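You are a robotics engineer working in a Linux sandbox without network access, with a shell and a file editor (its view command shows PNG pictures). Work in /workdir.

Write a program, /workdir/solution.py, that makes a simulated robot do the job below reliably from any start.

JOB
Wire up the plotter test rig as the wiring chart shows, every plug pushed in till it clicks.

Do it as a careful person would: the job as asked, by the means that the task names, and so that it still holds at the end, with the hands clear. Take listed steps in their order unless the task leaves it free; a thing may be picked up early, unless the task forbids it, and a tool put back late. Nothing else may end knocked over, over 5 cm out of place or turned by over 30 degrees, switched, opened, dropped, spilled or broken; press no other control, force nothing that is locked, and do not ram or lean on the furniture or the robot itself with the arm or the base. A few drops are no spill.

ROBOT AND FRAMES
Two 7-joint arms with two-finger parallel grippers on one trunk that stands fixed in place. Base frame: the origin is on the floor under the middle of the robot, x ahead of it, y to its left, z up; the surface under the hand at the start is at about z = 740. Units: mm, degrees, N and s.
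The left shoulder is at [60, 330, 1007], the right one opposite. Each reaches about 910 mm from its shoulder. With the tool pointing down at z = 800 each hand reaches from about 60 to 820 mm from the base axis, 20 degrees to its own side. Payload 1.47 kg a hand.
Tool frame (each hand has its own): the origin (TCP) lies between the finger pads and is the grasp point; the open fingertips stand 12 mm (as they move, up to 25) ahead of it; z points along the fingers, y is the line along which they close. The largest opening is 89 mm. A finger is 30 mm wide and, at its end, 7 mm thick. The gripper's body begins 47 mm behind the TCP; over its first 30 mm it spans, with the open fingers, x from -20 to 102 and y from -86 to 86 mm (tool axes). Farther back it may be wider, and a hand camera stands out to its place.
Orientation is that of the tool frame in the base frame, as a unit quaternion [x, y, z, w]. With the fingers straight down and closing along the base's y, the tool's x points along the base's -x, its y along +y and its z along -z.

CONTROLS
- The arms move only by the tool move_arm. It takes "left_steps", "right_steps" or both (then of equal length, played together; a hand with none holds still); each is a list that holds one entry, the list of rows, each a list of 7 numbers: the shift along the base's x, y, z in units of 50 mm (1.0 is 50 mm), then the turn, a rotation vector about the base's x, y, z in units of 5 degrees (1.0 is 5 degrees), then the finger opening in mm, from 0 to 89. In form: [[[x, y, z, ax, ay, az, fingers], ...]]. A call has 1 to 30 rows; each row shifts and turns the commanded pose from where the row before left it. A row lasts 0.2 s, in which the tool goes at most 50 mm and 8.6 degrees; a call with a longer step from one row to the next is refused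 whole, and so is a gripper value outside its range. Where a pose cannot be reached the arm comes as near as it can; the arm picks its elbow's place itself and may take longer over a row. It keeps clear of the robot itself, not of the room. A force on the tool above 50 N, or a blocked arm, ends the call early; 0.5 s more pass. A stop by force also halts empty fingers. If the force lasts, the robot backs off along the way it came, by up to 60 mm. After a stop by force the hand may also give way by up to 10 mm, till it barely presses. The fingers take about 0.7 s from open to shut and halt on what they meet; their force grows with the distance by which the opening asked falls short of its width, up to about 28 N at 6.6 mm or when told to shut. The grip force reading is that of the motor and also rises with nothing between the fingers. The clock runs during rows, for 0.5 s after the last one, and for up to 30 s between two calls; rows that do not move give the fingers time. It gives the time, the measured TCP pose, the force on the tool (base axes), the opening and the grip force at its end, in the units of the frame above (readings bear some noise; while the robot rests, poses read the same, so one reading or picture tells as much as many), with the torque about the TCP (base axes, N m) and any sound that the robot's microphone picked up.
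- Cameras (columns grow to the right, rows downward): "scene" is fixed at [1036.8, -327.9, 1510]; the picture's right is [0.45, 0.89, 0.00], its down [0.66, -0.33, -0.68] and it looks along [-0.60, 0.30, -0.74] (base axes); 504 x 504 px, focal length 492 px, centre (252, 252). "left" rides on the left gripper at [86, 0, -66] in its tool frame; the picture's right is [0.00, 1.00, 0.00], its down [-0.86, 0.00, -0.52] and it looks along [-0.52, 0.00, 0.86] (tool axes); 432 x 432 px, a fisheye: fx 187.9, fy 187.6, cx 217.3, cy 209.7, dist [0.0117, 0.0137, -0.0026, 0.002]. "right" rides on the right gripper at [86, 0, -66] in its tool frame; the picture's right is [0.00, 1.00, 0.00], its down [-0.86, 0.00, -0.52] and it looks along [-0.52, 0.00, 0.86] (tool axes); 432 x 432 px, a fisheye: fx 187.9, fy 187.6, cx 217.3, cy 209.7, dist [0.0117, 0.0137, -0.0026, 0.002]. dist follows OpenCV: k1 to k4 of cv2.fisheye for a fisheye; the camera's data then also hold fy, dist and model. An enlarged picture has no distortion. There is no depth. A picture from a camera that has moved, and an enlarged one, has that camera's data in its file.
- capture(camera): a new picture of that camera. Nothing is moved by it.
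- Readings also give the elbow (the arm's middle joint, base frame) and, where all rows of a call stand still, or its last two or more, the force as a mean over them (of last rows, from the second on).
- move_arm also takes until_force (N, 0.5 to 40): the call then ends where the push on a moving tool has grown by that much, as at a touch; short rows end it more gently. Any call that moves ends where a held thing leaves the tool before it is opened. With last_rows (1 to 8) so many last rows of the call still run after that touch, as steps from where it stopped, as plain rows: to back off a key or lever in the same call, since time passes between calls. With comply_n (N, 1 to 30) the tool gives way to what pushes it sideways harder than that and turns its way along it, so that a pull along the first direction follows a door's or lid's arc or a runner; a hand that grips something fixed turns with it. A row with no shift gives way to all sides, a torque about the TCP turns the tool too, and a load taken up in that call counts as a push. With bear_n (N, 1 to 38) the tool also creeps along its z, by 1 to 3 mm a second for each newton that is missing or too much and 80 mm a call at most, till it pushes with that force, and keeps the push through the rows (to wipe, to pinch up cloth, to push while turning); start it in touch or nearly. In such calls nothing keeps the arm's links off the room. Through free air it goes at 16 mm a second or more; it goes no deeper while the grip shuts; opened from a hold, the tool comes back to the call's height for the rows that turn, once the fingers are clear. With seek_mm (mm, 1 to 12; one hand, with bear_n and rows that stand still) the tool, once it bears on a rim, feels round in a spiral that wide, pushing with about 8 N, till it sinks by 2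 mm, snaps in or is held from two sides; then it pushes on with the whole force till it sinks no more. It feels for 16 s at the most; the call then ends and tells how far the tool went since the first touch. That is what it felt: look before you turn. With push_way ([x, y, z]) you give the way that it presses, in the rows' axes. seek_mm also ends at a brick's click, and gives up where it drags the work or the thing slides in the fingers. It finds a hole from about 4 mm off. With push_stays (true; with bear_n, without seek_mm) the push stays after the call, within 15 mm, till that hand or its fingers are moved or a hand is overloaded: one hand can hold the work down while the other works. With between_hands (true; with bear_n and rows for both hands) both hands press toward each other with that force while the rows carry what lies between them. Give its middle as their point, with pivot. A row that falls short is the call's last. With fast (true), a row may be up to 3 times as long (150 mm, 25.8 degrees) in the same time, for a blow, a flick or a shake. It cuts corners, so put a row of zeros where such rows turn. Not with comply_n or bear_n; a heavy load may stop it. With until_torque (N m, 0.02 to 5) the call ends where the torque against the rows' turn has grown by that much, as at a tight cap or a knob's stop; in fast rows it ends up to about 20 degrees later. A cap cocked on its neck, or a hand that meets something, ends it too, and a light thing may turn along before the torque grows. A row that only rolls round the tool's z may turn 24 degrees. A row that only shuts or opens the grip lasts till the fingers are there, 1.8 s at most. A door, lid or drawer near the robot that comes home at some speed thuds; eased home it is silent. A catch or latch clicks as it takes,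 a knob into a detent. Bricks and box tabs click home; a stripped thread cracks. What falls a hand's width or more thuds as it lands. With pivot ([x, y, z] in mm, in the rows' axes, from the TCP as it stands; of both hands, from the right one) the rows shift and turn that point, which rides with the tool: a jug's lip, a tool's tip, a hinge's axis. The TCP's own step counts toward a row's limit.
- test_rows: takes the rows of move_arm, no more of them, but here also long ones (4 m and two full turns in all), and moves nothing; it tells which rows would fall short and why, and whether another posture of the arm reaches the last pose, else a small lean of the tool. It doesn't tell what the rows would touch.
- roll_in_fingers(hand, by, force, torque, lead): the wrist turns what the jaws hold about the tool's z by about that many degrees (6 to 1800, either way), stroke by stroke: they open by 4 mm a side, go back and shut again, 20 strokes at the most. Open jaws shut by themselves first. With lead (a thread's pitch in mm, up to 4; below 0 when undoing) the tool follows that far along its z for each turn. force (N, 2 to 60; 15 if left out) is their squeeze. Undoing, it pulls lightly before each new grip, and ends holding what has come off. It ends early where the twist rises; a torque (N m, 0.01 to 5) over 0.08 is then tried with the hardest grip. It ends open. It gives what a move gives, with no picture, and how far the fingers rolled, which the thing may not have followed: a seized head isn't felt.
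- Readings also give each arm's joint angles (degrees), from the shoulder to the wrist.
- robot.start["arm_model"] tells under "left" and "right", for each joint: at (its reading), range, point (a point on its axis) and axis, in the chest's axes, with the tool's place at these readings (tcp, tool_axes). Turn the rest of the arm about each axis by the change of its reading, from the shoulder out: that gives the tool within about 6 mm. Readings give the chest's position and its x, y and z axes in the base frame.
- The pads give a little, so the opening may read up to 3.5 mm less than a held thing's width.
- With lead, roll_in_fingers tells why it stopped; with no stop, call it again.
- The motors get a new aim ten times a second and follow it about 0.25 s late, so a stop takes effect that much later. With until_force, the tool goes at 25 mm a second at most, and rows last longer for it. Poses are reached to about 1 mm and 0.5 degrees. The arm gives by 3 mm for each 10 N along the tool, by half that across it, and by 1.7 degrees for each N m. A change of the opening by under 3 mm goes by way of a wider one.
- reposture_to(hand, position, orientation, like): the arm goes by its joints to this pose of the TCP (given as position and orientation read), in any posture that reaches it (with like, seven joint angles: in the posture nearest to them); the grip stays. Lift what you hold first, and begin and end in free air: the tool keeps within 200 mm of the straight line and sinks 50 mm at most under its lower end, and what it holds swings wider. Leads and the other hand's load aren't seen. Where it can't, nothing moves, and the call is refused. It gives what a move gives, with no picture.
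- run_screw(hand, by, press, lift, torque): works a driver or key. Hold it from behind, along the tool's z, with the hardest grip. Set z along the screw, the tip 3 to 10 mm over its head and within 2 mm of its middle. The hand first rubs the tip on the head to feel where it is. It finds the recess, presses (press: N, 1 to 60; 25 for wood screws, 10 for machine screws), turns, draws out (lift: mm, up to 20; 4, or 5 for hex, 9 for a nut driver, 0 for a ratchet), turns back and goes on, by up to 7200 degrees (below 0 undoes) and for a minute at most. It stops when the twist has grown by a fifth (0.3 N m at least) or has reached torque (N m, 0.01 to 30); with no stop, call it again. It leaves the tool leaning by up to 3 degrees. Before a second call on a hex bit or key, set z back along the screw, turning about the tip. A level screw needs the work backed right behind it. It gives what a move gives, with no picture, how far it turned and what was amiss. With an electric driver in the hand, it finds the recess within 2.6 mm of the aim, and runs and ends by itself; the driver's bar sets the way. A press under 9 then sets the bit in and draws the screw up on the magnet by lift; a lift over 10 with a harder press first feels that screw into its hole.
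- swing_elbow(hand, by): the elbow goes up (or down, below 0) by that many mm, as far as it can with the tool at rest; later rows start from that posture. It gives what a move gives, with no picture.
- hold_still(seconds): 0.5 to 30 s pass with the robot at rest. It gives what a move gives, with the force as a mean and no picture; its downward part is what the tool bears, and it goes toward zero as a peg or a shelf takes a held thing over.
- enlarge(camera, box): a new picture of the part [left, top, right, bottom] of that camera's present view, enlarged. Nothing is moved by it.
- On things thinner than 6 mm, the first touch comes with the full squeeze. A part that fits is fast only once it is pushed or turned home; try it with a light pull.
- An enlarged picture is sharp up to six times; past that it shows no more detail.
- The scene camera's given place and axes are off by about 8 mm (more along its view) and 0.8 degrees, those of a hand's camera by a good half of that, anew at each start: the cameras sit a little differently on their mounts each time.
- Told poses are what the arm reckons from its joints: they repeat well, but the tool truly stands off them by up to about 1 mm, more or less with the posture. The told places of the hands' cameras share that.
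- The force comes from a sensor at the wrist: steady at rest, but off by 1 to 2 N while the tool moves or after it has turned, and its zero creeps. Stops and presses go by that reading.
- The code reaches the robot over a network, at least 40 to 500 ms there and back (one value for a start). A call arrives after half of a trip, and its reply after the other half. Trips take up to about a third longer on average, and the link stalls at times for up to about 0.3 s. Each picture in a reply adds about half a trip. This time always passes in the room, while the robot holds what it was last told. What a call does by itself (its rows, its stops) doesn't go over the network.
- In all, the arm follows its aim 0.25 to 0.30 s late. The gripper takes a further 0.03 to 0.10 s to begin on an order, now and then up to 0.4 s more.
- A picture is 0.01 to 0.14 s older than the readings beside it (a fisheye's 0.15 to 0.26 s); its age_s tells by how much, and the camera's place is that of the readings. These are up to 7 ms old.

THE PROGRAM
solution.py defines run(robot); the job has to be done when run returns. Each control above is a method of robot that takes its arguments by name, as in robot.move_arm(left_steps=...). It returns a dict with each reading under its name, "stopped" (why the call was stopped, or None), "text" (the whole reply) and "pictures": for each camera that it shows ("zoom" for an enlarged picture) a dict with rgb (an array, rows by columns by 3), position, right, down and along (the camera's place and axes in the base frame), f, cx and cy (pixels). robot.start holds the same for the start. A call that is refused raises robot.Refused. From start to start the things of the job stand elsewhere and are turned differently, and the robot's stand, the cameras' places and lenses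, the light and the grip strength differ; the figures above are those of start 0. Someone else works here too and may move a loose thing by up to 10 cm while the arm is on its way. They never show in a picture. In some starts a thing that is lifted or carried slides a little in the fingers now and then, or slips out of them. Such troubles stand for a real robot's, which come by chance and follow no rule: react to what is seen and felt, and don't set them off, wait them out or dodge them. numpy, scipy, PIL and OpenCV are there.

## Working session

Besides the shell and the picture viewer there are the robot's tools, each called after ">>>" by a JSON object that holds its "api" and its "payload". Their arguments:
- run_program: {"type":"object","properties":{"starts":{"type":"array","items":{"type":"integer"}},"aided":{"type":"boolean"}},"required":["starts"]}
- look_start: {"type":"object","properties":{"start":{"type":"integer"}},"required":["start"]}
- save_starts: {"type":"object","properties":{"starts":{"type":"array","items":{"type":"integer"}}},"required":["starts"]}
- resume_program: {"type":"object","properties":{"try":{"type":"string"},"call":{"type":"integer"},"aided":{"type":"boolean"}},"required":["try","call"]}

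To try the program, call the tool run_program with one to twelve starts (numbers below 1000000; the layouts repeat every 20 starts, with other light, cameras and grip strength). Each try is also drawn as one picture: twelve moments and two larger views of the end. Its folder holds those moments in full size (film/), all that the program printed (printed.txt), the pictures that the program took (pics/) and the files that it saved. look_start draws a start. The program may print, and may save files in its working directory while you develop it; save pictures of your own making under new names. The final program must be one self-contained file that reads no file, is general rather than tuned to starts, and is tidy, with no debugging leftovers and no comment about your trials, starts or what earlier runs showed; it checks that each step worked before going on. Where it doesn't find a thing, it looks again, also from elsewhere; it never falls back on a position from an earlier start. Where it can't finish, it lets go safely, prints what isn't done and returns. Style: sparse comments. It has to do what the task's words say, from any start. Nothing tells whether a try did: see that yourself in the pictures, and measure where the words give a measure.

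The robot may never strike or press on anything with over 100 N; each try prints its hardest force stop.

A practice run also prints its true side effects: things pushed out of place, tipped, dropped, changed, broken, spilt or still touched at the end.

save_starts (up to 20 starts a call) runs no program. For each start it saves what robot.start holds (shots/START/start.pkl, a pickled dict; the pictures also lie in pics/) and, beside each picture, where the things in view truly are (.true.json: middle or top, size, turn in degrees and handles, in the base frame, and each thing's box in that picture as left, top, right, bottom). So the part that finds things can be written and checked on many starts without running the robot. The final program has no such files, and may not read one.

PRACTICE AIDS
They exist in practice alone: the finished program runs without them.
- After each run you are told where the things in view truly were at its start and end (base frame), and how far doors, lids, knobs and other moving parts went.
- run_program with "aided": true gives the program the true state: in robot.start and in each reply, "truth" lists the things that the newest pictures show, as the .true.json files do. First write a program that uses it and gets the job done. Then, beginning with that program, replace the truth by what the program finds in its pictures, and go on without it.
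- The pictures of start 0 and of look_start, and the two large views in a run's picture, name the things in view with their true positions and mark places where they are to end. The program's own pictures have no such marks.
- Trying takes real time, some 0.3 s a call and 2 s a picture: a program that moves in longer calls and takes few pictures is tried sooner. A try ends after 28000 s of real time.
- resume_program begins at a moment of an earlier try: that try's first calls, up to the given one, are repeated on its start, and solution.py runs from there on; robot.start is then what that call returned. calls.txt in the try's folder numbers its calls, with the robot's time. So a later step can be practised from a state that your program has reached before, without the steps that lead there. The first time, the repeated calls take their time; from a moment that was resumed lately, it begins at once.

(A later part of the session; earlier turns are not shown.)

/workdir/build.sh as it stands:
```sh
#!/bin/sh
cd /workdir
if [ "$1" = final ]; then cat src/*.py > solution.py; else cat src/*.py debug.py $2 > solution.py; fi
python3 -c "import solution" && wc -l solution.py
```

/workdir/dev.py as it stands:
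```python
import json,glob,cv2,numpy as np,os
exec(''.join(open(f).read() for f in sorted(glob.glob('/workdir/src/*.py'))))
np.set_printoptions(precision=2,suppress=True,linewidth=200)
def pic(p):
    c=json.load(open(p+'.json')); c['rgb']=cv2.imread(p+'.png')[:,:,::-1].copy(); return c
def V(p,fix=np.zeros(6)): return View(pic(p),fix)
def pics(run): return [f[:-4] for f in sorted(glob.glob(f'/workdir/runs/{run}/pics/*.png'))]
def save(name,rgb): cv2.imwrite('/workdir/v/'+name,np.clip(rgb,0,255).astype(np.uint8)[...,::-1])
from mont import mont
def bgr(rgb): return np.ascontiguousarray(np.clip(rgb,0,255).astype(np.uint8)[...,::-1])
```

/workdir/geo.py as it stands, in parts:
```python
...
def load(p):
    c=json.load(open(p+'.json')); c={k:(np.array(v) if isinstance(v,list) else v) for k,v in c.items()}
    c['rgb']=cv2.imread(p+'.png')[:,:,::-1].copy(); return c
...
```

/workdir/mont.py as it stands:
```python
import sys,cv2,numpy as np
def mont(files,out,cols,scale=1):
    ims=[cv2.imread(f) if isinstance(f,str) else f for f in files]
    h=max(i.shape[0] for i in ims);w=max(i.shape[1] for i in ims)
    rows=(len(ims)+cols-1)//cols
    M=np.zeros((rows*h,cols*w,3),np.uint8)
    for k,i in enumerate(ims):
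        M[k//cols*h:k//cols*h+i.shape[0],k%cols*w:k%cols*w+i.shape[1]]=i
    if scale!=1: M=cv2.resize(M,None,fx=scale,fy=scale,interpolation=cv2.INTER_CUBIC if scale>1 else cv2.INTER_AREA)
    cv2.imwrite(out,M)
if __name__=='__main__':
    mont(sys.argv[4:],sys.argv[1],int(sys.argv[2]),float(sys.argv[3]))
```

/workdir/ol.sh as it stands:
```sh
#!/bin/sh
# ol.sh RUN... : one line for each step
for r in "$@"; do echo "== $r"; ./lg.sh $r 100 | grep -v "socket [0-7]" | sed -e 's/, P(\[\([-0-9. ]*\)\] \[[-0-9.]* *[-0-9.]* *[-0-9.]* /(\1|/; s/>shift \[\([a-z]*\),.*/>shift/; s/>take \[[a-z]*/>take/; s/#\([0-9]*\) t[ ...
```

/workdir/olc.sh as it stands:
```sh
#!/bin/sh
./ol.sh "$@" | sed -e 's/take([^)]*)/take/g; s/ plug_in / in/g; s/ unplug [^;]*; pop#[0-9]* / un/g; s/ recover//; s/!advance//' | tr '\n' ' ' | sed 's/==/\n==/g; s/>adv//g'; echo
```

View /workdir/v/a.png

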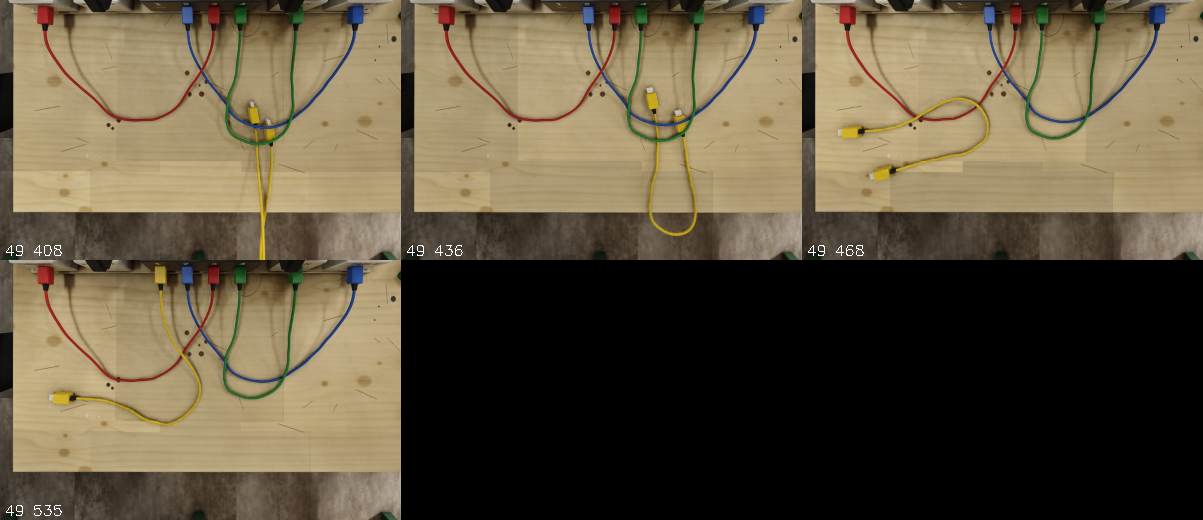

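>>> {"api": "resume_program", "payload": {"try": "023_start49", "call": 265, "aided": true}}

```text
start 49: the program ran to its end; ended at 580 s after 228 calls; force stops 0; side effects: none; picture: runs/025_start49/film.png
truly, at the start (base frame, mm): yellow lead middle [752.0, 11.0, 744.0]; yellow plug middle [654.0, 95.0, 746.0], turned 35.0 degrees; yellow plug middle [708.0, 133.0, 746.0], turned 35.0 degrees; blue lead middle [407.0, -89.0, 742.0]; blue plug middle [376.0, 37.0, 746.0], turned -1.0 degrees; blue plug middle [442.0, 36.0, 746.0], turned -1.0 degrees; red lead middle [773.0, -35.0, 744.0]; red plug middle [799.0, 93.0, 747.0], turned -26.0 degrees; red plug middle [858.0, 62.0, 746.0], turned -27.0 degrees; green lead middle [532.0, -19.0, 743.0]; green plug middle [539.0, 110.0, 746.0], turned -18.0 degrees; green plug middle [602.0, 90.0, 746.0], turned -18.0 degrees; wiring chart middle [593.0, 393.0, 873.0], turned 1.0 degrees
truly, at the end (base frame, mm): yellow lead middle [497.0, 78.0, 758.0]; yellow plug middle [450.0, 201.0, 778.0], turned 0.0 degrees; yellow plug middle [535.0, 201.0, 778.0], turned 0.0 degrees; blue lead middle [702.0, 91.0, 757.0]; blue plug middle [575.0, 201.0, 778.0], turned 1.0 degrees; blue plug middle [830.0, 201.0, 778.0], turned -2.0 degrees; red lead middle [487.0, 91.0, 758.0]; red plug middle [360.0, 201.0, 779.0], turned 1.0 degrees; red plug middle [614.0, 201.0, 778.0], turned -1.0 degrees; green lead middle [691.0, 79.0, 758.0]; green plug middle [655.0, 201.0, 778.0], turned -1.0 degrees; green plug middle [740.0, 201.0, 778.0], turned -1.0 degrees; wiring chart middle [593.0, 393.0, 873.0], turned 1.0 degrees
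seated [0, 1, 2, 3, 4, 5, 6, 7] t 580
```

```bash
cd /workdir; ./olc.sh 025_start49; S=1.7 python3 ov.py 025_start49; ./build.sh; python3 -c "import solution"; tail -5 solution.py; ls runs | tail -3
```

```text
== 025_start49  ance [red] fetch  [red] take in[2]  [red] take in[4]  [yellow] fetch  [yellow] take in[0]  [yellow] take in[5] check_sockets;  
1534 solution.py
    j = _J[0]
    print("seated", sorted(j.seated), "t", round(j.left.reading["clock"]))
    _log("rig", _fmt(j.rig), j.xs, j.left.fix.round(2).tolist(), j.wanted)
    open("log.txt", "w").write("\n".join(_LOG) + "\n")
    _pk.dump(dict(rig=j.rig and tuple(j.rig), xs=j.xs, fix=j.left.fix, wanted=j.wanted), open("state.pkl", "wb"))
023_start58
024_start49
025_start49
```

View /workdir/v/a.png

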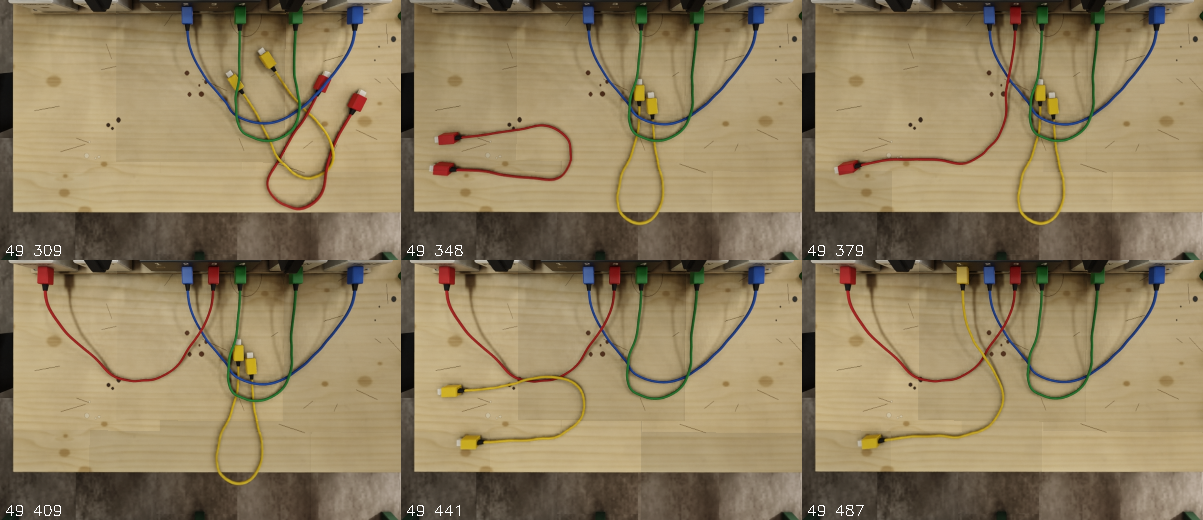

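>>> {"api": "run_program", "payload": {"starts": [69,74,68,77,60,61,64,70,71,75]}}

```text
start 69: the program ran to its end; ended at 681 s after 497 calls; force stops 0; side effects: none; picture: runs/026_start69/film.png
truly, at the start (base frame, mm): yellow lead middle [752.0, 11.0, 744.0]; yellow plug middle [654.0, 95.0, 746.0], turned 35.0 degrees; yellow plug middle [708.0, 133.0, 746.0], turned 35.0 degrees; blue lead middle [407.0, -89.0, 742.0]; blue plug middle [376.0, 37.0, 746.0], turned -1.0 degrees; blue plug middle [442.0, 36.0, 746.0], turned -1.0 degrees; red lead middle [773.0, -35.0, 744.0]; red plug middle [799.0, 93.0, 747.0], turned -26.0 degrees; red plug middle [858.0, 62.0, 746.0], turned -27.0 degrees; green lead middle [532.0, -19.0, 743.0]; green plug middle [539.0, 110.0, 746.0], turned -18.0 degrees; green plug middle [602.0, 90.0, 746.0], turned -18.0 degrees; wiring chart middle [593.0, 393.0, 873.0], turned 1.0 degrees
truly, at the end (base frame, mm): yellow lead middle [506.0, 83.0, 759.0]; yellow plug middle [450.0, 201.0, 779.0], turned 0.0 degrees; yellow plug middle [535.0, 201.0, 778.0], turned 0.0 degrees; blue lead middle [703.0, 91.0, 757.0]; blue plug middle [576.0, 201.0, 778.0], turned 1.0 degrees; blue plug middle [829.0, 201.0, 778.0], turned -2.0 degrees; red lead middle [485.0, 91.0, 758.0]; red plug middle [361.0, 201.0, 778.0], turned 1.0 degrees; red plug middle [615.0, 201.0, 778.0], turned -1.0 degrees; green lead middle [695.0, 78.0, 759.0]; green plug middle [655.0, 201.0, 779.0], turned 0.0 degrees; green plug middle [740.0, 201.0, 778.0], turned -1.0 degrees; wiring chart middle [593.0, 393.0, 873.0], turned 1.0 degrees
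Trying again: the yellow lead is no longer where it was seen.
Trying again: the yellow lead is no longer where it was seen.
Trying again: the fingers came down on something.
seated [0, 1, 2, 3, 4, 5, 6, 7] t 681

start 74: the program ran to its end; ended at 512 s after 423 calls; force stops 0; side effects: none; picture: runs/026_start74/film.png
truly, at the start (base frame, mm): yellow lead middle [578.0, -155.0, 744.0]; yellow plug middle [557.0, -23.0, 747.0], turned -4.0 degrees; yellow plug middle [632.0, -39.0, 747.0], turned -8.0 degrees; blue lead middle [389.0, -93.0, 744.0]; blue plug middle [308.0, 13.0, 747.0], turned 27.0 degrees; blue plug middle [369.0, 30.0, 747.0], turned 24.0 degrees; red lead middle [605.0, -70.0, 743.0]; red plug middle [627.0, 57.0, 746.0], turned -22.0 degrees; red plug middle [688.0, 31.0, 746.0], turned -23.0 degrees; green lead middle [402.0, -46.0, 744.0]; green plug middle [429.0, 80.0, 746.0], turned -26.0 degrees; green plug middle [489.0, 51.0, 746.0], turned -27.0 degrees; wiring chart middle [546.0, 291.0, 873.0], turned 0.0 degrees
truly, at the end (base frame, mm): yellow lead middle [437.0, -21.0, 759.0]; yellow plug middle [400.0, 101.0, 778.0], turned 0.0 degrees; yellow plug middle [485.0, 101.0, 778.0], turned 0.0 degrees; blue lead middle [653.0, -9.0, 757.0]; blue plug middle [525.0, 101.0, 779.0], turned 1.0 degrees; blue plug middle [779.0, 101.0, 778.0], turned -3.0 degrees; red lead middle [438.0, -9.0, 759.0]; red plug middle [310.0, 101.0, 779.0], turned 1.0 degrees; red plug middle [565.0, 101.0, 778.0], turned -1.0 degrees; green lead middle [640.0, -22.0, 760.0]; green plug middle [605.0, 101.0, 779.0], turned 0.0 degrees; green plug middle [690.0, 101.0, 779.0], turned -1.0 degrees; wiring chart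 middle [546.0, 291.0, 873.0], turned 0.0 degrees
seated [0, 1, 2, 3, 4, 5, 6, 7] t 512

start 68: the program ran to its end; ended at 598 s after 464 calls; force stops 0; side effects: none; picture: runs/026_start68/film.png
truly, at the start (base frame, mm): yellow lead middle [684.0, -98.0, 743.0]; yellow plug middle [656.0, 28.0, 746.0], turned -2.0 degrees; yellow plug middle [722.0, 26.0, 746.0], turned -2.0 degrees; blue lead middle [490.0, -223.0, 739.0]; blue plug middle [453.0, -100.0, 746.0], turned 2.0 degrees; blue plug middle [519.0, -97.0, 746.0], turned 2.0 degrees; red lead middle [771.0, -46.0, 743.0]; red plug middle [753.0, 88.0, 746.0], turned -20.0 degrees; red plug middle [815.0, 65.0, 746.0], turned -20.0 degrees; green lead middle [496.0, -37.0, 746.0]; green plug middle [500.0, 81.0, 746.0], turned -20.0 degrees; green plug middle [562.0, 58.0, 746.0], turned -20.0 degrees; wiring chart middle [613.0, 291.0, 873.0], turned 0.0 degrees
truly, at the end (base frame, mm): yellow lead middle [497.0, -22.0, 760.0]; yellow plug middle [450.0, 101.0, 779.0], turned 0.0 degrees; yellow plug middle [535.0, 101.0, 778.0], turned 0.0 degrees; blue lead middle [706.0, -8.0, 758.0]; blue plug middle [575.0, 101.0, 778.0], turned 1.0 degrees; blue plug middle [829.0, 101.0, 778.0], turned -2.0 degrees; red lead middle [495.0, -8.0, 759.0]; red plug middle [360.0, 101.0, 778.0], turned 0.0 degrees; red plug middle [615.0, 101.0, 778.0], turned -1.0 degrees; green lead middle [699.0, -13.0, 759.0]; green plug middle [655.0, 101.0, 778.0], turned 0.0 degrees; green plug middle [739.0, 101.0, 778.0], turned -2.0 degrees; wiring chart middle [613.0, 291.0, 873.0], turned 0.0 degrees
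seated [0, 1, 2, 3, 4, 5, 6, 7] t 598

start 77: the program ran to its end; ended at 662 s after 536 calls; force stops 0; side effects: none; picture: runs/026_start77/film.png
truly, at the start (base frame, mm): yellow lead middle [491.0, -211.0, 743.0]; yellow plug middle [475.0, -82.0, 747.0], turned -8.0 degrees; yellow plug middle [540.0, -91.0, 746.0], turned -8.0 degrees; blue lead middle [369.0, -164.0, 744.0]; blue plug middle [329.0, -27.0, 746.0], turned 4.0 degrees; blue plug middle [388.0, -53.0, 747.0], turned 13.0 degrees; red lead middle [759.0, -130.0, 743.0]; red plug middle [707.0, -11.0, 746.0], turned 9.0 degrees; red plug middle [772.0, -1.0, 746.0], turned 9.0 degrees; green lead middle [468.0, -102.0, 743.0]; green plug middle [469.0, 25.0, 746.0], turned -15.0 degrees; green plug middle [534.0, 11.0, 746.0], turned -16.0 degrees; wiring chart middle [536.0, 235.0, 873.0], turned 0.0 degrees
truly, at the end (base frame, mm): yellow lead middle [447.0, -72.0, 760.0]; yellow plug middle [400.0, 51.0, 779.0], turned 0.0 degrees; yellow plug middle [485.0, 51.0, 779.0], turned 0.0 degrees; blue lead middle [651.0, -59.0, 758.0]; blue plug middle [525.0, 51.0, 778.0], turned 1.0 degrees; blue plug middle [779.0, 51.0, 778.0], turned -3.0 degrees; red lead middle [436.0, -60.0, 759.0]; red plug middle [311.0, 51.0, 779.0], turned 1.0 degrees; red plug middle [564.0, 51.0, 778.0], turned -2.0 degrees; green lead middle [648.0, -72.0, 760.0]; green plug middle [605.0, 51.0, 779.0], turned -1.0 degrees; green plug middle [689.0, 51.0, 778.0], turned -2.0 degrees; wiring chart middle [536.0, 235.0, 873.0], turned 0.0 degrees
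Trying again: the plug has slid too far in the fingers.
seated [0, 1, 2, 3, 4, 5, 6, 7] t 662

start 60: the program ran to its end; ended at 583 s after 448 calls; force stops 0; side effects: none; picture: runs/026_start60/film.png
truly, at the start (base frame, mm): yellow lead middle [631.0, -58.0, 743.0]; yellow plug middle [556.0, 48.0, 746.0], turned 20.0 degrees; yellow plug middle [618.0, 71.0, 746.0], turned 20.0 degrees; blue lead middle [438.0, -178.0, 742.0]; blue plug middle [396.0, -56.0, 746.0], turned 5.0 degrees; blue plug middle [462.0, -51.0, 746.0], turned 5.0 degrees; red lead middle [753.0, -175.0, 743.0]; red plug middle [729.0, -47.0, 746.0], turned -4.0 degrees; red plug middle [795.0, -52.0, 746.0], turned -4.0 degrees; green lead middle [424.0, -61.0, 744.0]; green plug middle [431.0, 69.0, 746.0], turned -22.0 degrees; green plug middle [492.0, 44.0, 746.0], turned -22.0 degrees; wiring chart middle [547.0, 295.0, 873.0], turned 1.0 degrees
truly, at the end (base frame, mm): yellow lead middle [447.0, -22.0, 760.0]; yellow plug middle [400.0, 101.0, 779.0], turned 0.0 degrees; yellow plug middle [485.0, 101.0, 779.0], turned 0.0 degrees; blue lead middle [654.0, -8.0, 757.0]; blue plug middle [525.0, 101.0, 779.0], turned 1.0 degrees; blue plug middle [780.0, 101.0, 778.0], turned 0.0 degrees; red lead middle [436.0, -9.0, 759.0]; red plug middle [310.0, 101.0, 779.0], turned 1.0 degrees; red plug middle [565.0, 101.0, 778.0], turned -1.0 degrees; green lead middle [650.0, -21.0, 758.0]; green plug middle [605.0, 101.0, 778.0], turned -1.0 degrees; green plug middle [690.0, 101.0, 779.0], turned -1.0 degrees; wiring chart middle [547.0, 295.0, 873.0], turned 1.0 degrees
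seated [0, 1, 2, 3, 4, 5, 6, 7] t 583

start 61: the program ran to its end; ended at 928 s after 595 calls; force stops 0; side effects: none; picture: runs/026_start61/film.png
truly, at the start (base frame, mm): yellow lead middle [554.0, -69.0, 743.0]; yellow plug middle [552.0, 61.0, 746.0], turned -13.0 degrees; yellow plug middle [616.0, 46.0, 746.0], turned -13.0 degrees; blue lead middle [292.0, -105.0, 744.0]; blue plug middle [262.0, 21.0, 746.0], turned -1.0 degrees; blue plug middle [327.0, 20.0, 746.0], turned -2.0 degrees; red lead middle [748.0, -53.0, 743.0]; red plug middle [671.0, 51.0, 746.0], turned 22.0 degrees; red plug middle [732.0, 76.0, 746.0], turned 22.0 degrees; green lead middle [369.0, -87.0, 743.0]; green plug middle [393.0, 40.0, 746.0], turned -26.0 degrees; green plug middle [453.0, 12.0, 746.0], turned -26.0 degrees; wiring chart middle [475.0, 294.0, 873.0], turned -1.0 degrees
truly, at the end (base frame, mm): yellow lead middle [450.0, -22.0, 759.0]; yellow plug middle [400.0, 101.0, 778.0], turned 0.0 degrees; yellow plug middle [485.0, 101.0, 778.0], turned 0.0 degrees; blue lead middle [651.0, -9.0, 758.0]; blue plug middle [525.0, 101.0, 779.0], turned 1.0 degrees; blue plug middle [779.0, 101.0, 778.0], turned -3.0 degrees; red lead middle [436.0, -9.0, 758.0]; red plug middle [310.0, 101.0, 778.0], turned 1.0 degrees; red plug middle [565.0, 101.0, 778.0], turned -2.0 degrees; green lead middle [647.0, -22.0, 759.0]; green plug middle [605.0, 101.0, 779.0], turned 0.0 degrees; green plug middle [690.0, 101.0, 778.0], turned 0.0 degrees; wiring chart middle [475.0, 294.0, 873.0], turned -1.0 degrees
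Trying again: the plug does not go in.
Trying again: the plug does not go in.
seated [0, 1, 2, 3, 4, 5, 6, 7] t 928

start 64: the program ran to its end; ended at 621 s after 445 calls; force stops 0; side effects: none; picture: runs/026_start64/film.png
truly, at the start (base frame, mm): yellow lead middle [666.0, -185.0, 744.0]; yellow plug middle [576.0, -94.0, 747.0], turned 28.0 degrees; yellow plug middle [632.0, -59.0, 747.0], turned 30.0 degrees; blue lead middle [286.0, -174.0, 743.0]; blue plug middle [320.0, -49.0, 746.0], turned -30.0 degrees; blue plug middle [377.0, -82.0, 746.0], turned -30.0 degrees; red lead middle [662.0, -160.0, 744.0]; red plug middle [714.0, -41.0, 746.0], turned -39.0 degrees; red plug middle [767.0, -84.0, 746.0], turned -38.0 degrees; green lead middle [402.0, -136.0, 743.0]; green plug middle [437.0, -9.0, 746.0], turned -36.0 degrees; green plug middle [491.0, -48.0, 746.0], turned -36.0 degrees; wiring chart middle [530.0, 245.0, 873.0], turned 1.0 degrees
truly, at the end (base frame, mm): yellow lead middle [450.0, -72.0, 759.0]; yellow plug middle [400.0, 51.0, 778.0], turned 0.0 degrees; yellow plug middle [485.0, 51.0, 778.0], turned 0.0 degrees; blue lead middle [653.0, -59.0, 757.0]; blue plug middle [525.0, 51.0, 778.0], turned 1.0 degrees; blue plug middle [780.0, 51.0, 778.0], turned 0.0 degrees; red lead middle [436.0, -59.0, 758.0]; red plug middle [310.0, 51.0, 778.0], turned 1.0 degrees; red plug middle [565.0, 51.0, 778.0], turned -1.0 degrees; green lead middle [655.0, -72.0, 758.0]; green plug middle [605.0, 51.0, 778.0], turned 0.0 degrees; green plug middle [690.0, 51.0, 778.0], turned -1.0 degrees; wiring chart middle [530.0, 245.0, 873.0], turned 1.0 degrees
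seated [0, 1, 2, 3, 4, 5, 6, 7] t 621

start 70: the program ran to its end; ended at 660 s after 435 calls; force stops 0; side effects: none; picture: runs/026_start70/film.png
truly, at the start (base frame, mm): yellow lead middle [606.0, -91.0, 744.0]; yellow plug middle [577.0, 36.0, 746.0], turned 1.0 degrees; yellow plug middle [643.0, 32.0, 746.0], turned -3.0 degrees; blue lead middle [350.0, -63.0, 743.0]; blue plug middle [340.0, 67.0, 746.0], turned -10.0 degrees; blue plug middle [404.0, 54.0, 746.0], turned -11.0 degrees; red lead middle [700.0, -127.0, 744.0]; red plug middle [743.0, -13.0, 746.0], turned -39.0 degrees; red plug middle [803.0, -39.0, 746.0], turned -35.0 degrees; green lead middle [428.0, -64.0, 744.0]; green plug middle [457.0, 61.0, 746.0], turned -25.0 degrees; green plug middle [516.0, 32.0, 746.0], turned -27.0 degrees; wiring chart middle [559.0, 292.0, 873.0], turned 1.0 degrees
truly, at the end (base frame, mm): yellow lead middle [448.0, -22.0, 759.0]; yellow plug middle [400.0, 101.0, 778.0], turned 0.0 degrees; yellow plug middle [485.0, 101.0, 778.0], turned 0.0 degrees; blue lead middle [650.0, -9.0, 757.0]; blue plug middle [525.0, 101.0, 778.0], turned 1.0 degrees; blue plug middle [779.0, 101.0, 778.0], turned -3.0 degrees; red lead middle [435.0, -9.0, 759.0]; red plug middle [310.0, 101.0, 778.0], turned 0.0 degrees; red plug middle [565.0, 101.0, 778.0], turned -1.0 degrees; green lead middle [648.0, -22.0, 759.0]; green plug middle [605.0, 101.0, 778.0], turned 0.0 degrees; green plug middle [690.0, 101.0, 779.0], turned -1.0 degrees; wiring chart middle [559.0, 292.0, 873.0], turned 1.0 degrees
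truly, parts that move: hand granulator crank turns from 0 (shut) to 360 (open) degrees: 0 at the start, 0 to 0 on the way, 0 at the end
seated [0, 1, 2, 3, 4, 5, 6, 7] t 660

start 71: the program ran to its end; ended at 519 s after 428 calls; force stops 0; side effects: none; picture: runs/026_start71/film.png
truly, at the start (base frame, mm): yellow lead middle [589.0, -196.0, 743.0]; yellow plug middle [593.0, -76.0, 746.0], turned -20.0 degrees; yellow plug middle [661.0, -78.0, 746.0], turned -22.0 degrees; blue lead middle [393.0, -141.0, 743.0]; blue plug middle [333.0, -25.0, 746.0], turned 13.0 degrees; blue plug middle [398.0, -11.0, 746.0], turned 12.0 degrees; red lead middle [725.0, -111.0, 743.0]; red plug middle [659.0, 7.0, 746.0], turned 2.0 degrees; red plug middle [725.0, 9.0, 746.0], turned 2.0 degrees; green lead middle [499.0, -167.0, 744.0]; green plug middle [467.0, -33.0, 746.0], turned 1.0 degrees; green plug middle [533.0, -50.0, 746.0], turned 2.0 degrees; wiring chart middle [537.0, 240.0, 873.0], turned 0.0 degrees
truly, at the end (base frame, mm): yellow lead middle [446.0, -72.0, 760.0]; yellow plug middle [400.0, 51.0, 779.0], turned 0.0 degrees; yellow plug middle [485.0, 51.0, 779.0], turned -1.0 degrees; blue lead middle [651.0, -59.0, 757.0]; blue plug middle [525.0, 51.0, 778.0], turned 1.0 degrees; blue plug middle [779.0, 51.0, 778.0], turned -3.0 degrees; red lead middle [447.0, -58.0, 759.0]; red plug middle [310.0, 51.0, 779.0], turned 1.0 degrees; red plug middle [564.0, 51.0, 778.0], turned -2.0 degrees; green lead middle [641.0, -71.0, 758.0]; green plug middle [605.0, 51.0, 778.0], turned -1.0 degrees; green plug middle [690.0, 51.0, 778.0], turned 0.0 degrees; wiring chart middle [537.0, 240.0, 873.0], turned 0.0 degrees
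truly, parts that move: hand granulator crank turns from 0 (shut) to 360 (open) degrees: 0 at the start, 0 to 0 on the way, 0 at the end
seated [0, 1, 2, 3, 4, 5, 6, 7] t 519

start 75: the program ran to its end; ended at 539 s after 417 calls; force stops 0; side effects: none; picture: runs/026_start75/film.png
truly, at the start (base frame, mm): yellow lead middle [603.0, -88.0, 743.0]; yellow plug middle [585.0, 40.0, 746.0], turned -7.0 degrees; yellow plug middle [651.0, 32.0, 746.0], turned -7.0 degrees; blue lead middle [367.0, -185.0, 742.0]; blue plug middle [318.0, -65.0, 746.0], turned 7.0 degrees; blue plug middle [384.0, -57.0, 746.0], turned 7.0 degrees; red lead middle [704.0, -164.0, 743.0]; red plug middle [700.0, -35.0, 746.0], turned -13.0 degrees; red plug middle [764.0, -49.0, 746.0], turned -13.0 degrees; green lead middle [393.0, -66.0, 744.0]; green plug middle [363.0, 59.0, 746.0], turned 1.0 degrees; green plug middle [429.0, 60.0, 746.0], turned 0.0 degrees; wiring chart middle [468.0, 301.0, 873.0], turned 1.0 degrees
truly, at the end (base frame, mm): yellow lead middle [448.0, -22.0, 759.0]; yellow plug middle [400.0, 101.0, 779.0], turned 0.0 degrees; yellow plug middle [485.0, 101.0, 778.0], turned 0.0 degrees; blue lead middle [652.0, -9.0, 758.0]; blue plug middle [525.0, 101.0, 778.0], turned 1.0 degrees; blue plug middle [779.0, 101.0, 778.0], turned -2.0 degrees; red lead middle [437.0, -9.0, 759.0]; red plug middle [310.0, 101.0, 779.0], turned 1.0 degrees; red plug middle [565.0, 101.0, 778.0], turned -1.0 degrees; green lead middle [640.0, -22.0, 759.0]; green plug middle [605.0, 101.0, 779.0], turned -1.0 degrees; green plug middle [690.0, 101.0, 778.0], turned -1.0 degrees; wiring chart middle [468.0, 301.0, 873.0], turned 1.0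 degrees
seated [0, 1, 2, 3, 4, 5, 6, 7] t 538
```

```bash
cd /workdir; ./olc.sh 026_start69 026_start61 026_start77; grep -n -A14 ">line_up" runs/026_start61/log.txt | grep -v "enlarge" | grep "#\|push_home\|!\|line_up" | cut -c1-170 | sed -n 1,70p
```

```text
== 026_start69  ance [blue] take in[1] un in[7]  [blue] take in[1]  [green] fetch  [green] take in[3] un in[6]  [green] take in[3]  [red] fetch  [red] take in[2]  [red] take in[4]  [yellow] fetch;  the yellow lead is no longer where it was seen  [yellow] fetch;  the yellow lead is no longer where it was seen  [yellow] fetch  [yellow] fetch;  the fingers came down on something  [yellow] fetch  [yellow] take in[0]  [yellow] take in[5] check_sockets;  
== 026_start61  ance [blue] fetch  [blue] take in[1] un in[7]; <push_home False;  the plug does not go in lay_down  [blue] take in[1] un in[7];  the plug does not go in lay_down  [blue] take in[1] un in[7]  [blue] take in[1]  [green] fetch  [green] take in[6]  [green] take in[3]  [red] fetch  [red] take in[2]  [red] take in[4]  [yellow] fetch  [yellow] take in[0]  [yellow] take in[5] check_sockets;  
== 026_start77  ance [blue] fetch  [blue] take in[1] un in[7];  the plug has slid too far in the fingers lay_down  [blue] take in[1] un in[7]  [blue] take in[1]  [green] fetch  [green] take in[3] un in[6]  [green] take in[3]  [red] fetch  [red] take in[2]  [red] take in[4]  [yellow] fetch  [yellow] take in[0]  [yellow] take in[5] check_sockets;  
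124:      >line_up [1]
125-        #86 t133 l n1 [524.2, 59.6, 802.7] F [-0.1, -0.1, 0.2] g 15.9     el [230, 279, 1246]
126-        #87 t134 l n1 [524.3, 59.6, 802.8] F [0.1, -0.1, 0.1] g 15.9     el [230, 279, 1246]
131-      <line_up P([523.4 101.3 778.9] [0.  0.  0.4])
132-      #89 t136 l n3 [524.4, 79.6, 802.0] F [0.4, 0.0, 0.1] g 15.9     el [226, 287, 1250]
133-      >push_home []
134-        #90 t140 l n3 [524.0, 93.7, 803.4] F [0.1, -1.9, 0.7] g 15.9 ['bear_n', 'seek_mm', 'push_way'] stopped in row 3 (left hand): it sank and bears again, or is he
135-      <push_home True
137-        #92 t143 l n3 [523.1, 96.1, 848.3] F [0.3, 0.2, 0.0] g 25.9     el [194, 301, 1271]
149:      >line_up [7]
150-        #102 t162 l n1 [771.9, 60.6, 790.7] F [0.1, -0.1, 0.1] g 19.7     el [317, 242, 1129]
151-        #103 t164 l n1 [771.9, 60.2, 790.9] F [0.0, 0.0, -0.1] g 19.7     el [317, 242, 1129]
156-        #105 t166 l n3 [775.0, 57.1, 791.8] F [-0.3, 0.4, -0.1] g 19.7     el [333, 236, 1080]
157-        #106 t167 l n1 [775.2, 57.5, 792.0] F [0.0, 0.3, -0.3] g 19.7     el [333, 236, 1080]
162-      <line_up P([778.6 103.1 778. ] [0.  0.  0.4])
163-      #108 t169 l n2 [774.7, 76.2, 790.5] F [-0.1, -0.1, -0.3] g 19.7     el [333, 249, 1093]
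168:      >line_up [7]
169-        #111 t181 l n1 [775.6, 58.0, 792.0] F [-0.1, -0.2, -0.2] g 15.9     el [332, 236, 1082]
170-        #112 t182 l n1 [775.5, 57.8, 791.8] F [0.0, -0.2, -0.2] g 15.9     el [332, 236, 1082]
175-      <line_up P([778.4 103.1 778.2] [0.  0.  0.4])
176-      #114 t185 l n3 [774.8, 79.3, 789.9] F [-0.1, 0.0, -0.3] g 15.9     el [332, 240, 1088]
177-      #115 t187 l n4 [774.6, 59.6, 789.9] F [-0.2, 0.0, -0.3] g 15.9     el [331, 227, 1073]
178:      >line_up [7]
179-        #116 t188 l n1 [776.7, 59.4, 790.1] F [-0.4, -0.2, -0.2] g 15.9     el [331, 226, 1071]
180-        #117 t189 l n1 [776.7, 59.7, 790.0] F [-0.2, -0.1, -0.2] g 15.9     el [331, 226, 1071]
185-      <line_up P([778.4 103.1 778.4] [0.  0.  0.4])
186-      #119 t192 l n3 [774.4, 80.1, 788.9] F [-0.3, -1.2, -2.2] g 15.9     el [332, 242, 1090]
187-      #120 t193 l n1 [775.4, 80.0, 788.6] F [-1.1, -1.0, -3.7] g 15.9     el [332, 239, 1085]
188-      #121 t194 l n1 [775.2, 80.2, 789.0] F [0.7, -1.9, -7.0] g 15.9     el [332, 241, 1088]
189-      #122 t196 l n4 [774.7, 60.6, 791.9] F [-0.3, -0.4, -0.4] g 15.9     el [331, 226, 1074]
190-      !plug_in the plug does not go in
191-    !advance the plug does not go in
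254:      >line_up [1]
255-        #158 t245 l n1 [524.9, 59.7, 799.1] F [0.2, 0.0, 0.1] g 15.9     el [223, 265, 1247]
256-        #159 t246 l n1 [524.8, 59.7, 799.1] F [0.2, 0.1, 0.2] g 15.9     el [223, 264, 1247]
261-      <line_up P([523.3 101.3 778.9] [0.  0.  0.4])
262-      #161 t248 l n2 [524.6, 77.9, 796.7] F [0.3, -0.1, -0.1] g 15.9     el [221, 270, 1250]
263-      >push_home []
264-        #162 t253 l n3 [524.0, 91.7, 798.4] F [-0.2, -2.0, 0.5] g 15.9 ['bear_n', 'seek_mm', 'push_way'] stopped in row 3 (left hand): it sank and bears again, or is 
265-      <push_home True
267-        #164 t256 l n3 [523.3, 93.0, 843.5] F [0.3, -0.2, 0.1] g 25.9     el [192, 286, 1270]
281:      >line_up [7]
282-        #176 t277 l n1 [771.0, 59.6, 790.9] F [-0.1, -0.1, 0.3] g 19.2     el [312, 231, 1131]
283-        #177 t278 l n1 [771.0, 59.6, 790.9] F [-0.1, -0.1, 0.4] g 19.2     el [312, 231, 1131]
288-        #179 t280 l n3 [775.9, 57.8, 791.3] F [-0.3, -0.2, 0.2] g 19.2     el [333, 227, 1067]
289-        #180 t281 l n1 [776.3, 58.3, 791.7] F [-0.3, 0.2, 0.1] g 18.9     el [333, 227, 1067]
294-      <line_up P([778.5 103.1 778.1] [0.  0.  0.4])
295-      #182 t283 l n2 [774.9, 75.9, 790.7] F [-0.1, -0.1, -0.1] g 18.9     el [334, 240, 1080]
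298:      >line_up [7]
299-        #185 t288 l n1 [777.1, 56.6, 791.2] F [-0.2, 0.1, 0.2] g 18.9     el [333, 223, 1057]
300-        #186 t289 l n1 [777.2, 57.0, 791.3] F [-0.3, 0.1, 0.1] g 18.9     el [334, 224, 1057]
305-      <line_up P([778.6 103.1 777.8] [0.  0.  0.4])
306-      #188 t291 l n2 [774.7, 76.9, 790.9] F [0.3, -0.1, 0.2] g 18.9     el [334, 240, 1081]
307-      #189 t292 l n4 [774.9, 57.0, 791.0] F [-0.2, -0.1, 0.2] g 18.9     el [333, 225, 1062]
308:      >line_up [7]
309-        #190 t294 l n1 [776.9, 57.3, 791.7] F [-0.2, -0.3, 0.0] g 18.9     el [334, 224, 1056]
310-        #191 t295 l n1 [776.8, 57.6, 791.7] F [0.0, -0.3, 0.1] g 18.9     el [334, 224, 1056]
315-      <line_up P([778.6 103.1 777.8] [0.  0.  0.4])
316-      #193 t297 l n2 [775.3, 77.1, 791.4] F [0.0, -0.1, 0.0] g 18.9     el [334, 239, 1079]
317-      #194 t299 l n4 [775.5, 57.0, 791.2] F [-0.1, 0.1, -0.3] g 18.9     el [333, 224, 1058]
318-      !plug_in the plug does not go in
319-    !advance the plug does not go in
322-      #195 t301 l n9 [655.0, -39.9, 805.6] F [0.0, 0.1, 0.1] g 18.9     el [290, 206, 1149]
379:      >line_up [1]
380-        #227 t347 l n1 [524.8, 59.6, 799.4] F [-0.2, -0.3, -0.2] g 15.9     el [237, 289, 1243]
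381-        #228 t348 l n1 [524.8, 59.7, 799.4] F [0.0, -0.4, -0.3] g 15.9     el [237, 289, 1243]
386-      <line_up P([523.8 101.3 779. ] [0.  0.  0.4])
387-      #230 t350 l n2 [523.8, 78.8, 798.5] F [0.2, 0.1, 0.1] g 15.9     el [234, 296, 1246]
388-      #231 t351 l n1 [525.1, 78.9, 798.7] F [0.1, -0.1, -0.1] g 15.9     el [235, 296, 1245]
389-      >push_home []
```

```bash
cd /workdir; S=2 A=3 python3 ov.py 026_start69; grep -n -A8 ">fetch \[yellow" runs/026_start69/log.txt | cut -c1-150
```

```text
550:        >fetch [yellow]
551-          >hover [yellow, G(right [ 741.9 -111.5  766.9] [ 21. -10.  -0.] o32 h[-0.   0.  25.1] sp1)]
552-            #317 t434 l n14 [329.1, 440.7, 1130.3] F [0.5, -0.2, -0.2] g 88.8     el [-59, 496, 1224]
553-            #318 t440 r n19 [739.1, -99.7, 837.1] F [0.1, -0.5, -0.2] g 40.3     el [336, -234, 1063]
554-            #320 enlarge 
555-            !hover the yellow lead is no longer where it was seen
556-          !fetch the yellow lead is no longer where it was seen
557-        !rearrange the yellow lead is no longer where it was seen
558-      !pick the yellow lead is no longer where it was seen
--
588:        >fetch [yellow]
589-          >hover [yellow, G(right [ 747.9 -127.4  766.9] [ 23.6 -10.   -0. ] o32 h[-0.   0.  25.1] sp3)]
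590-            #336 t462 l n14 [329.7, 440.0, 1130.5] F [0.1, -0.4, -0.4] g 88.8     el [-57, 496, 1224]
591-            #337 t468 r n19 [744.0, -117.8, 836.1] F [-0.4, -0.7, -0.3] g 40.3     el [338, -252, 1079]
592-            #339 enlarge 
593-            !hover the yellow lead is no longer where it was seen
594-          !fetch the yellow lead is no longer where it was seen
595-        !rearrange the yellow lead is no longer where it was seen
596-      !pick the yellow lead is no longer where it was seen
--
626:        >fetch [yellow]
627-          >hover [yellow, G(left [703.  -34.8 768.6] [ 27.2 -40.   -0. ] o12 h[-0.   0.  34.3] sp88)]
628-            #355 t489 l n8 [683.5, 5.3, 823.0] F [0.5, -0.4, 0.1] g 40.3     el [318, 364, 1151]
629-            #357 enlarge 
630-          >close_on [yellow, G(left [703.  -34.8 768.6] [ 27.2 -40.   -0. ] o12 h[-0.   0.  34.3] sp88), 1]
631-            #358 t492 l n3 [697.4, -23.6, 783.4] F [-0.2, 0.0, 0.0] g 12.3     el [337, 336, 1116]
632-            #359 t493 l n4 [703.1, -34.5, 769.1] F [-0.1, -0.4, 0.8] g 12.3 ['until_force']    el [341, 322, 1104]
633-            #360 t495 l n1 [703.0, -34.3, 769.0] F [0.2, -0.1, 0.3] g 3.1     el [341, 322, 1104]
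634-          >hoist [304.81]
--
672:        >fetch [yellow]
673-          >hover [yellow, G(left [627.5 116.9 766.9] [55.3 10.  -0. ] o12 h[-0.   0.  25.1] sp67)]
674-            #383 swing_elbow ([594.9, 183.9, 969.6], [183.1, 348.9, 1276.9], None, 88.8)
675-            #384 t542 l n13 [638.0, 110.6, 835.9] F [0.5, 0.3, 0.2] g 40.0     el [293, 254, 1176]
676-            #386 enlarge 
677-          >close_on [yellow, G(left [627.5 116.9 766.9] [55.3 10.  -0. ] o12 h[-0.   0.  25.1] sp67), 1]
678-            #387 t544 l n3 [630.5, 115.5, 786.6] F [0.5, 0.3, -0.1] g 12.0     el [299, 255, 1168]
679-            #388 t546 l n4 [629.1, 115.8, 771.1] F [-0.8, -0.1, 1.5] g 12.0 ['until_force'] stopped in row 4 (left hand): the force on the tool ch
680-            !close_on the fingers came down on something
--
712:        >fetch [yellow]
713-          >hover [yellow, G(left [554.6 128.6 767.4] [ 95.8 -50.   -0. ] o32 h[-0.   0.  39.1] sp304)]
714-            #403 t564 l n15 [501.3, 124.6, 813.0] F [-0.4, -0.2, 0.0] g 40.0     el [265, 262, 1211]
715-            #405 enlarge 
716-          >close_on [yellow, G(left [554.6 128.6 767.4] [ 95.8 -50.   -0. ] o32 h[-0.   0.  39.1] sp304), 1]
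717-            #406 t567 l n3 [539.3, 126.7, 779.2] F [-0.4, -0.4, -0.2] g 31.9     el [292, 259, 1180]
718-            #407 t568 l n1 [539.6, 127.2, 781.3] F [-0.4, -0.3, -0.1] g 31.9     el [292, 261, 1181]
719-            #408 t569 l n1 [539.0, 126.7, 780.1] F [-0.1, -0.3, 0.3] g 31.9     el [292, 260, 1180]
720-            #409 t570 l n5 [554.8, 129.0, 767.6] F [0.8, 0.4, 1.2] g 31.9 ['until_force']    el [300, 259, 1169]
```

View /workdir/v/a.png

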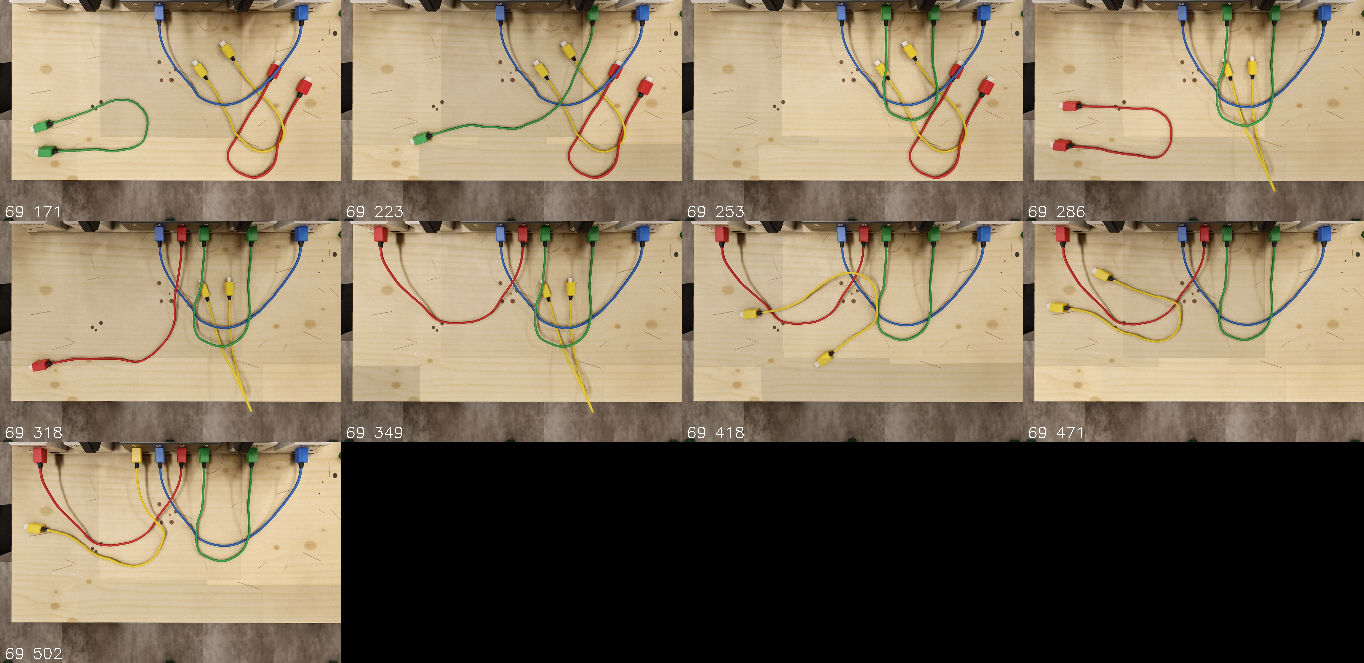

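```bash
cd /workdir; python3 - <<'E'
import glob,re
for f in sorted(glob.glob('runs/02[0-9]*/log.txt')+glob.glob('runs/01[89]*/log.txt')):
    L=open(f).read().split('\n')
    for i,l in enumerate(L):
        m=re.match(r'\s*>unplug \[(\d), (\d)\]',l)
        if m and m[1]!=m[2]:
            gs=[];roll=''
            for k in L[i+1:]:
                if '>close_on' in k: roll=re.search(r'\] \[(.*?)\] o',k)[1].split()
                if '>push_home' in k or '!' in k or '>lay_down' in k: break
                g=re.search(r' g ([\d.]+)',k)
                if g and float(g[1])<22: gs.append(g[1])
            gs=[g for j,g in enumerate(gs) if j<3 or g!=gs[j-1]]
            if float(gs[-1])<20.25: print(f.split('/')[1],m[1],m[2],roll,gs)
E
grep -c ">unplug" runs/02[0-9]*/log.txt runs/01[89]*/log.txt | awk -F: '{s+=$2} END {print s}'; ls runs/026_start69/pics | grep -n zoom.png | sed -n 1,3p; python3 - <<'E'
from dev import *
P=[p for p in pics('026_start69') if p.endswith('zoom')]
ims=[]
for p in P:
    j=json.load(open(p+'.json'))
    if j['position'][2]<950 and j['position'][1]<0 and j['position'][0]>640: ims.append(cv2.imread(p+'.png')); print(p[-10:],j['position'])
ims.append(cv2.imread('runs/026_start69/film.png')[:1,:1].repeat(ims[0].shape[0],0).repeat(ims[0].shape[1],1))
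mont(ims[:-1][-4:],'v/a.png',4,0.7)
E
```

```text
018_start11 3 6 ['-0.2', '8.', '35.'] ['20.3', '20.3', '20.3', '19.5']
019_start12 1 7 ['-0.', '8.', '37.'] ['20.4', '20.4', '16.0']
019_start12 1 7 ['-0.', '8.', '37.'] ['20.4', '19.2', '19.2']
019_start12 1 7 ['-0.', '8.', '37.'] ['20.4', '20.4', '20.4', '19.2']
023_start49 1 7 ['-0.1', '8.', '37.'] ['20.8', '20.4', '20.0']
023_start49 3 6 ['-0.1', '8.', '35.'] ['20.4', '20.4', '19.6', '19.2']
026_start61 1 7 ['0.4', '8.', '37.'] ['20.5', '20.5', '19.7']
026_start61 1 7 ['0.4', '8.', '37.'] ['20.5', '20.5', '19.2', '18.9']
026_start77 1 7 ['0.2', '8.', '37.'] ['20.3', '20.3', '19.2']
61
12:014_zoom.png
14:017_zoom.png
16:021_zoom.png
s/267_zoom [812.6, -137.0, 915.1]
s/362_zoom [765.7, -167.3, 916.6]
s/382_zoom [773.8, -184.4, 914.7]
s/401_zoom [692.6, -16.1, 929.2]
```

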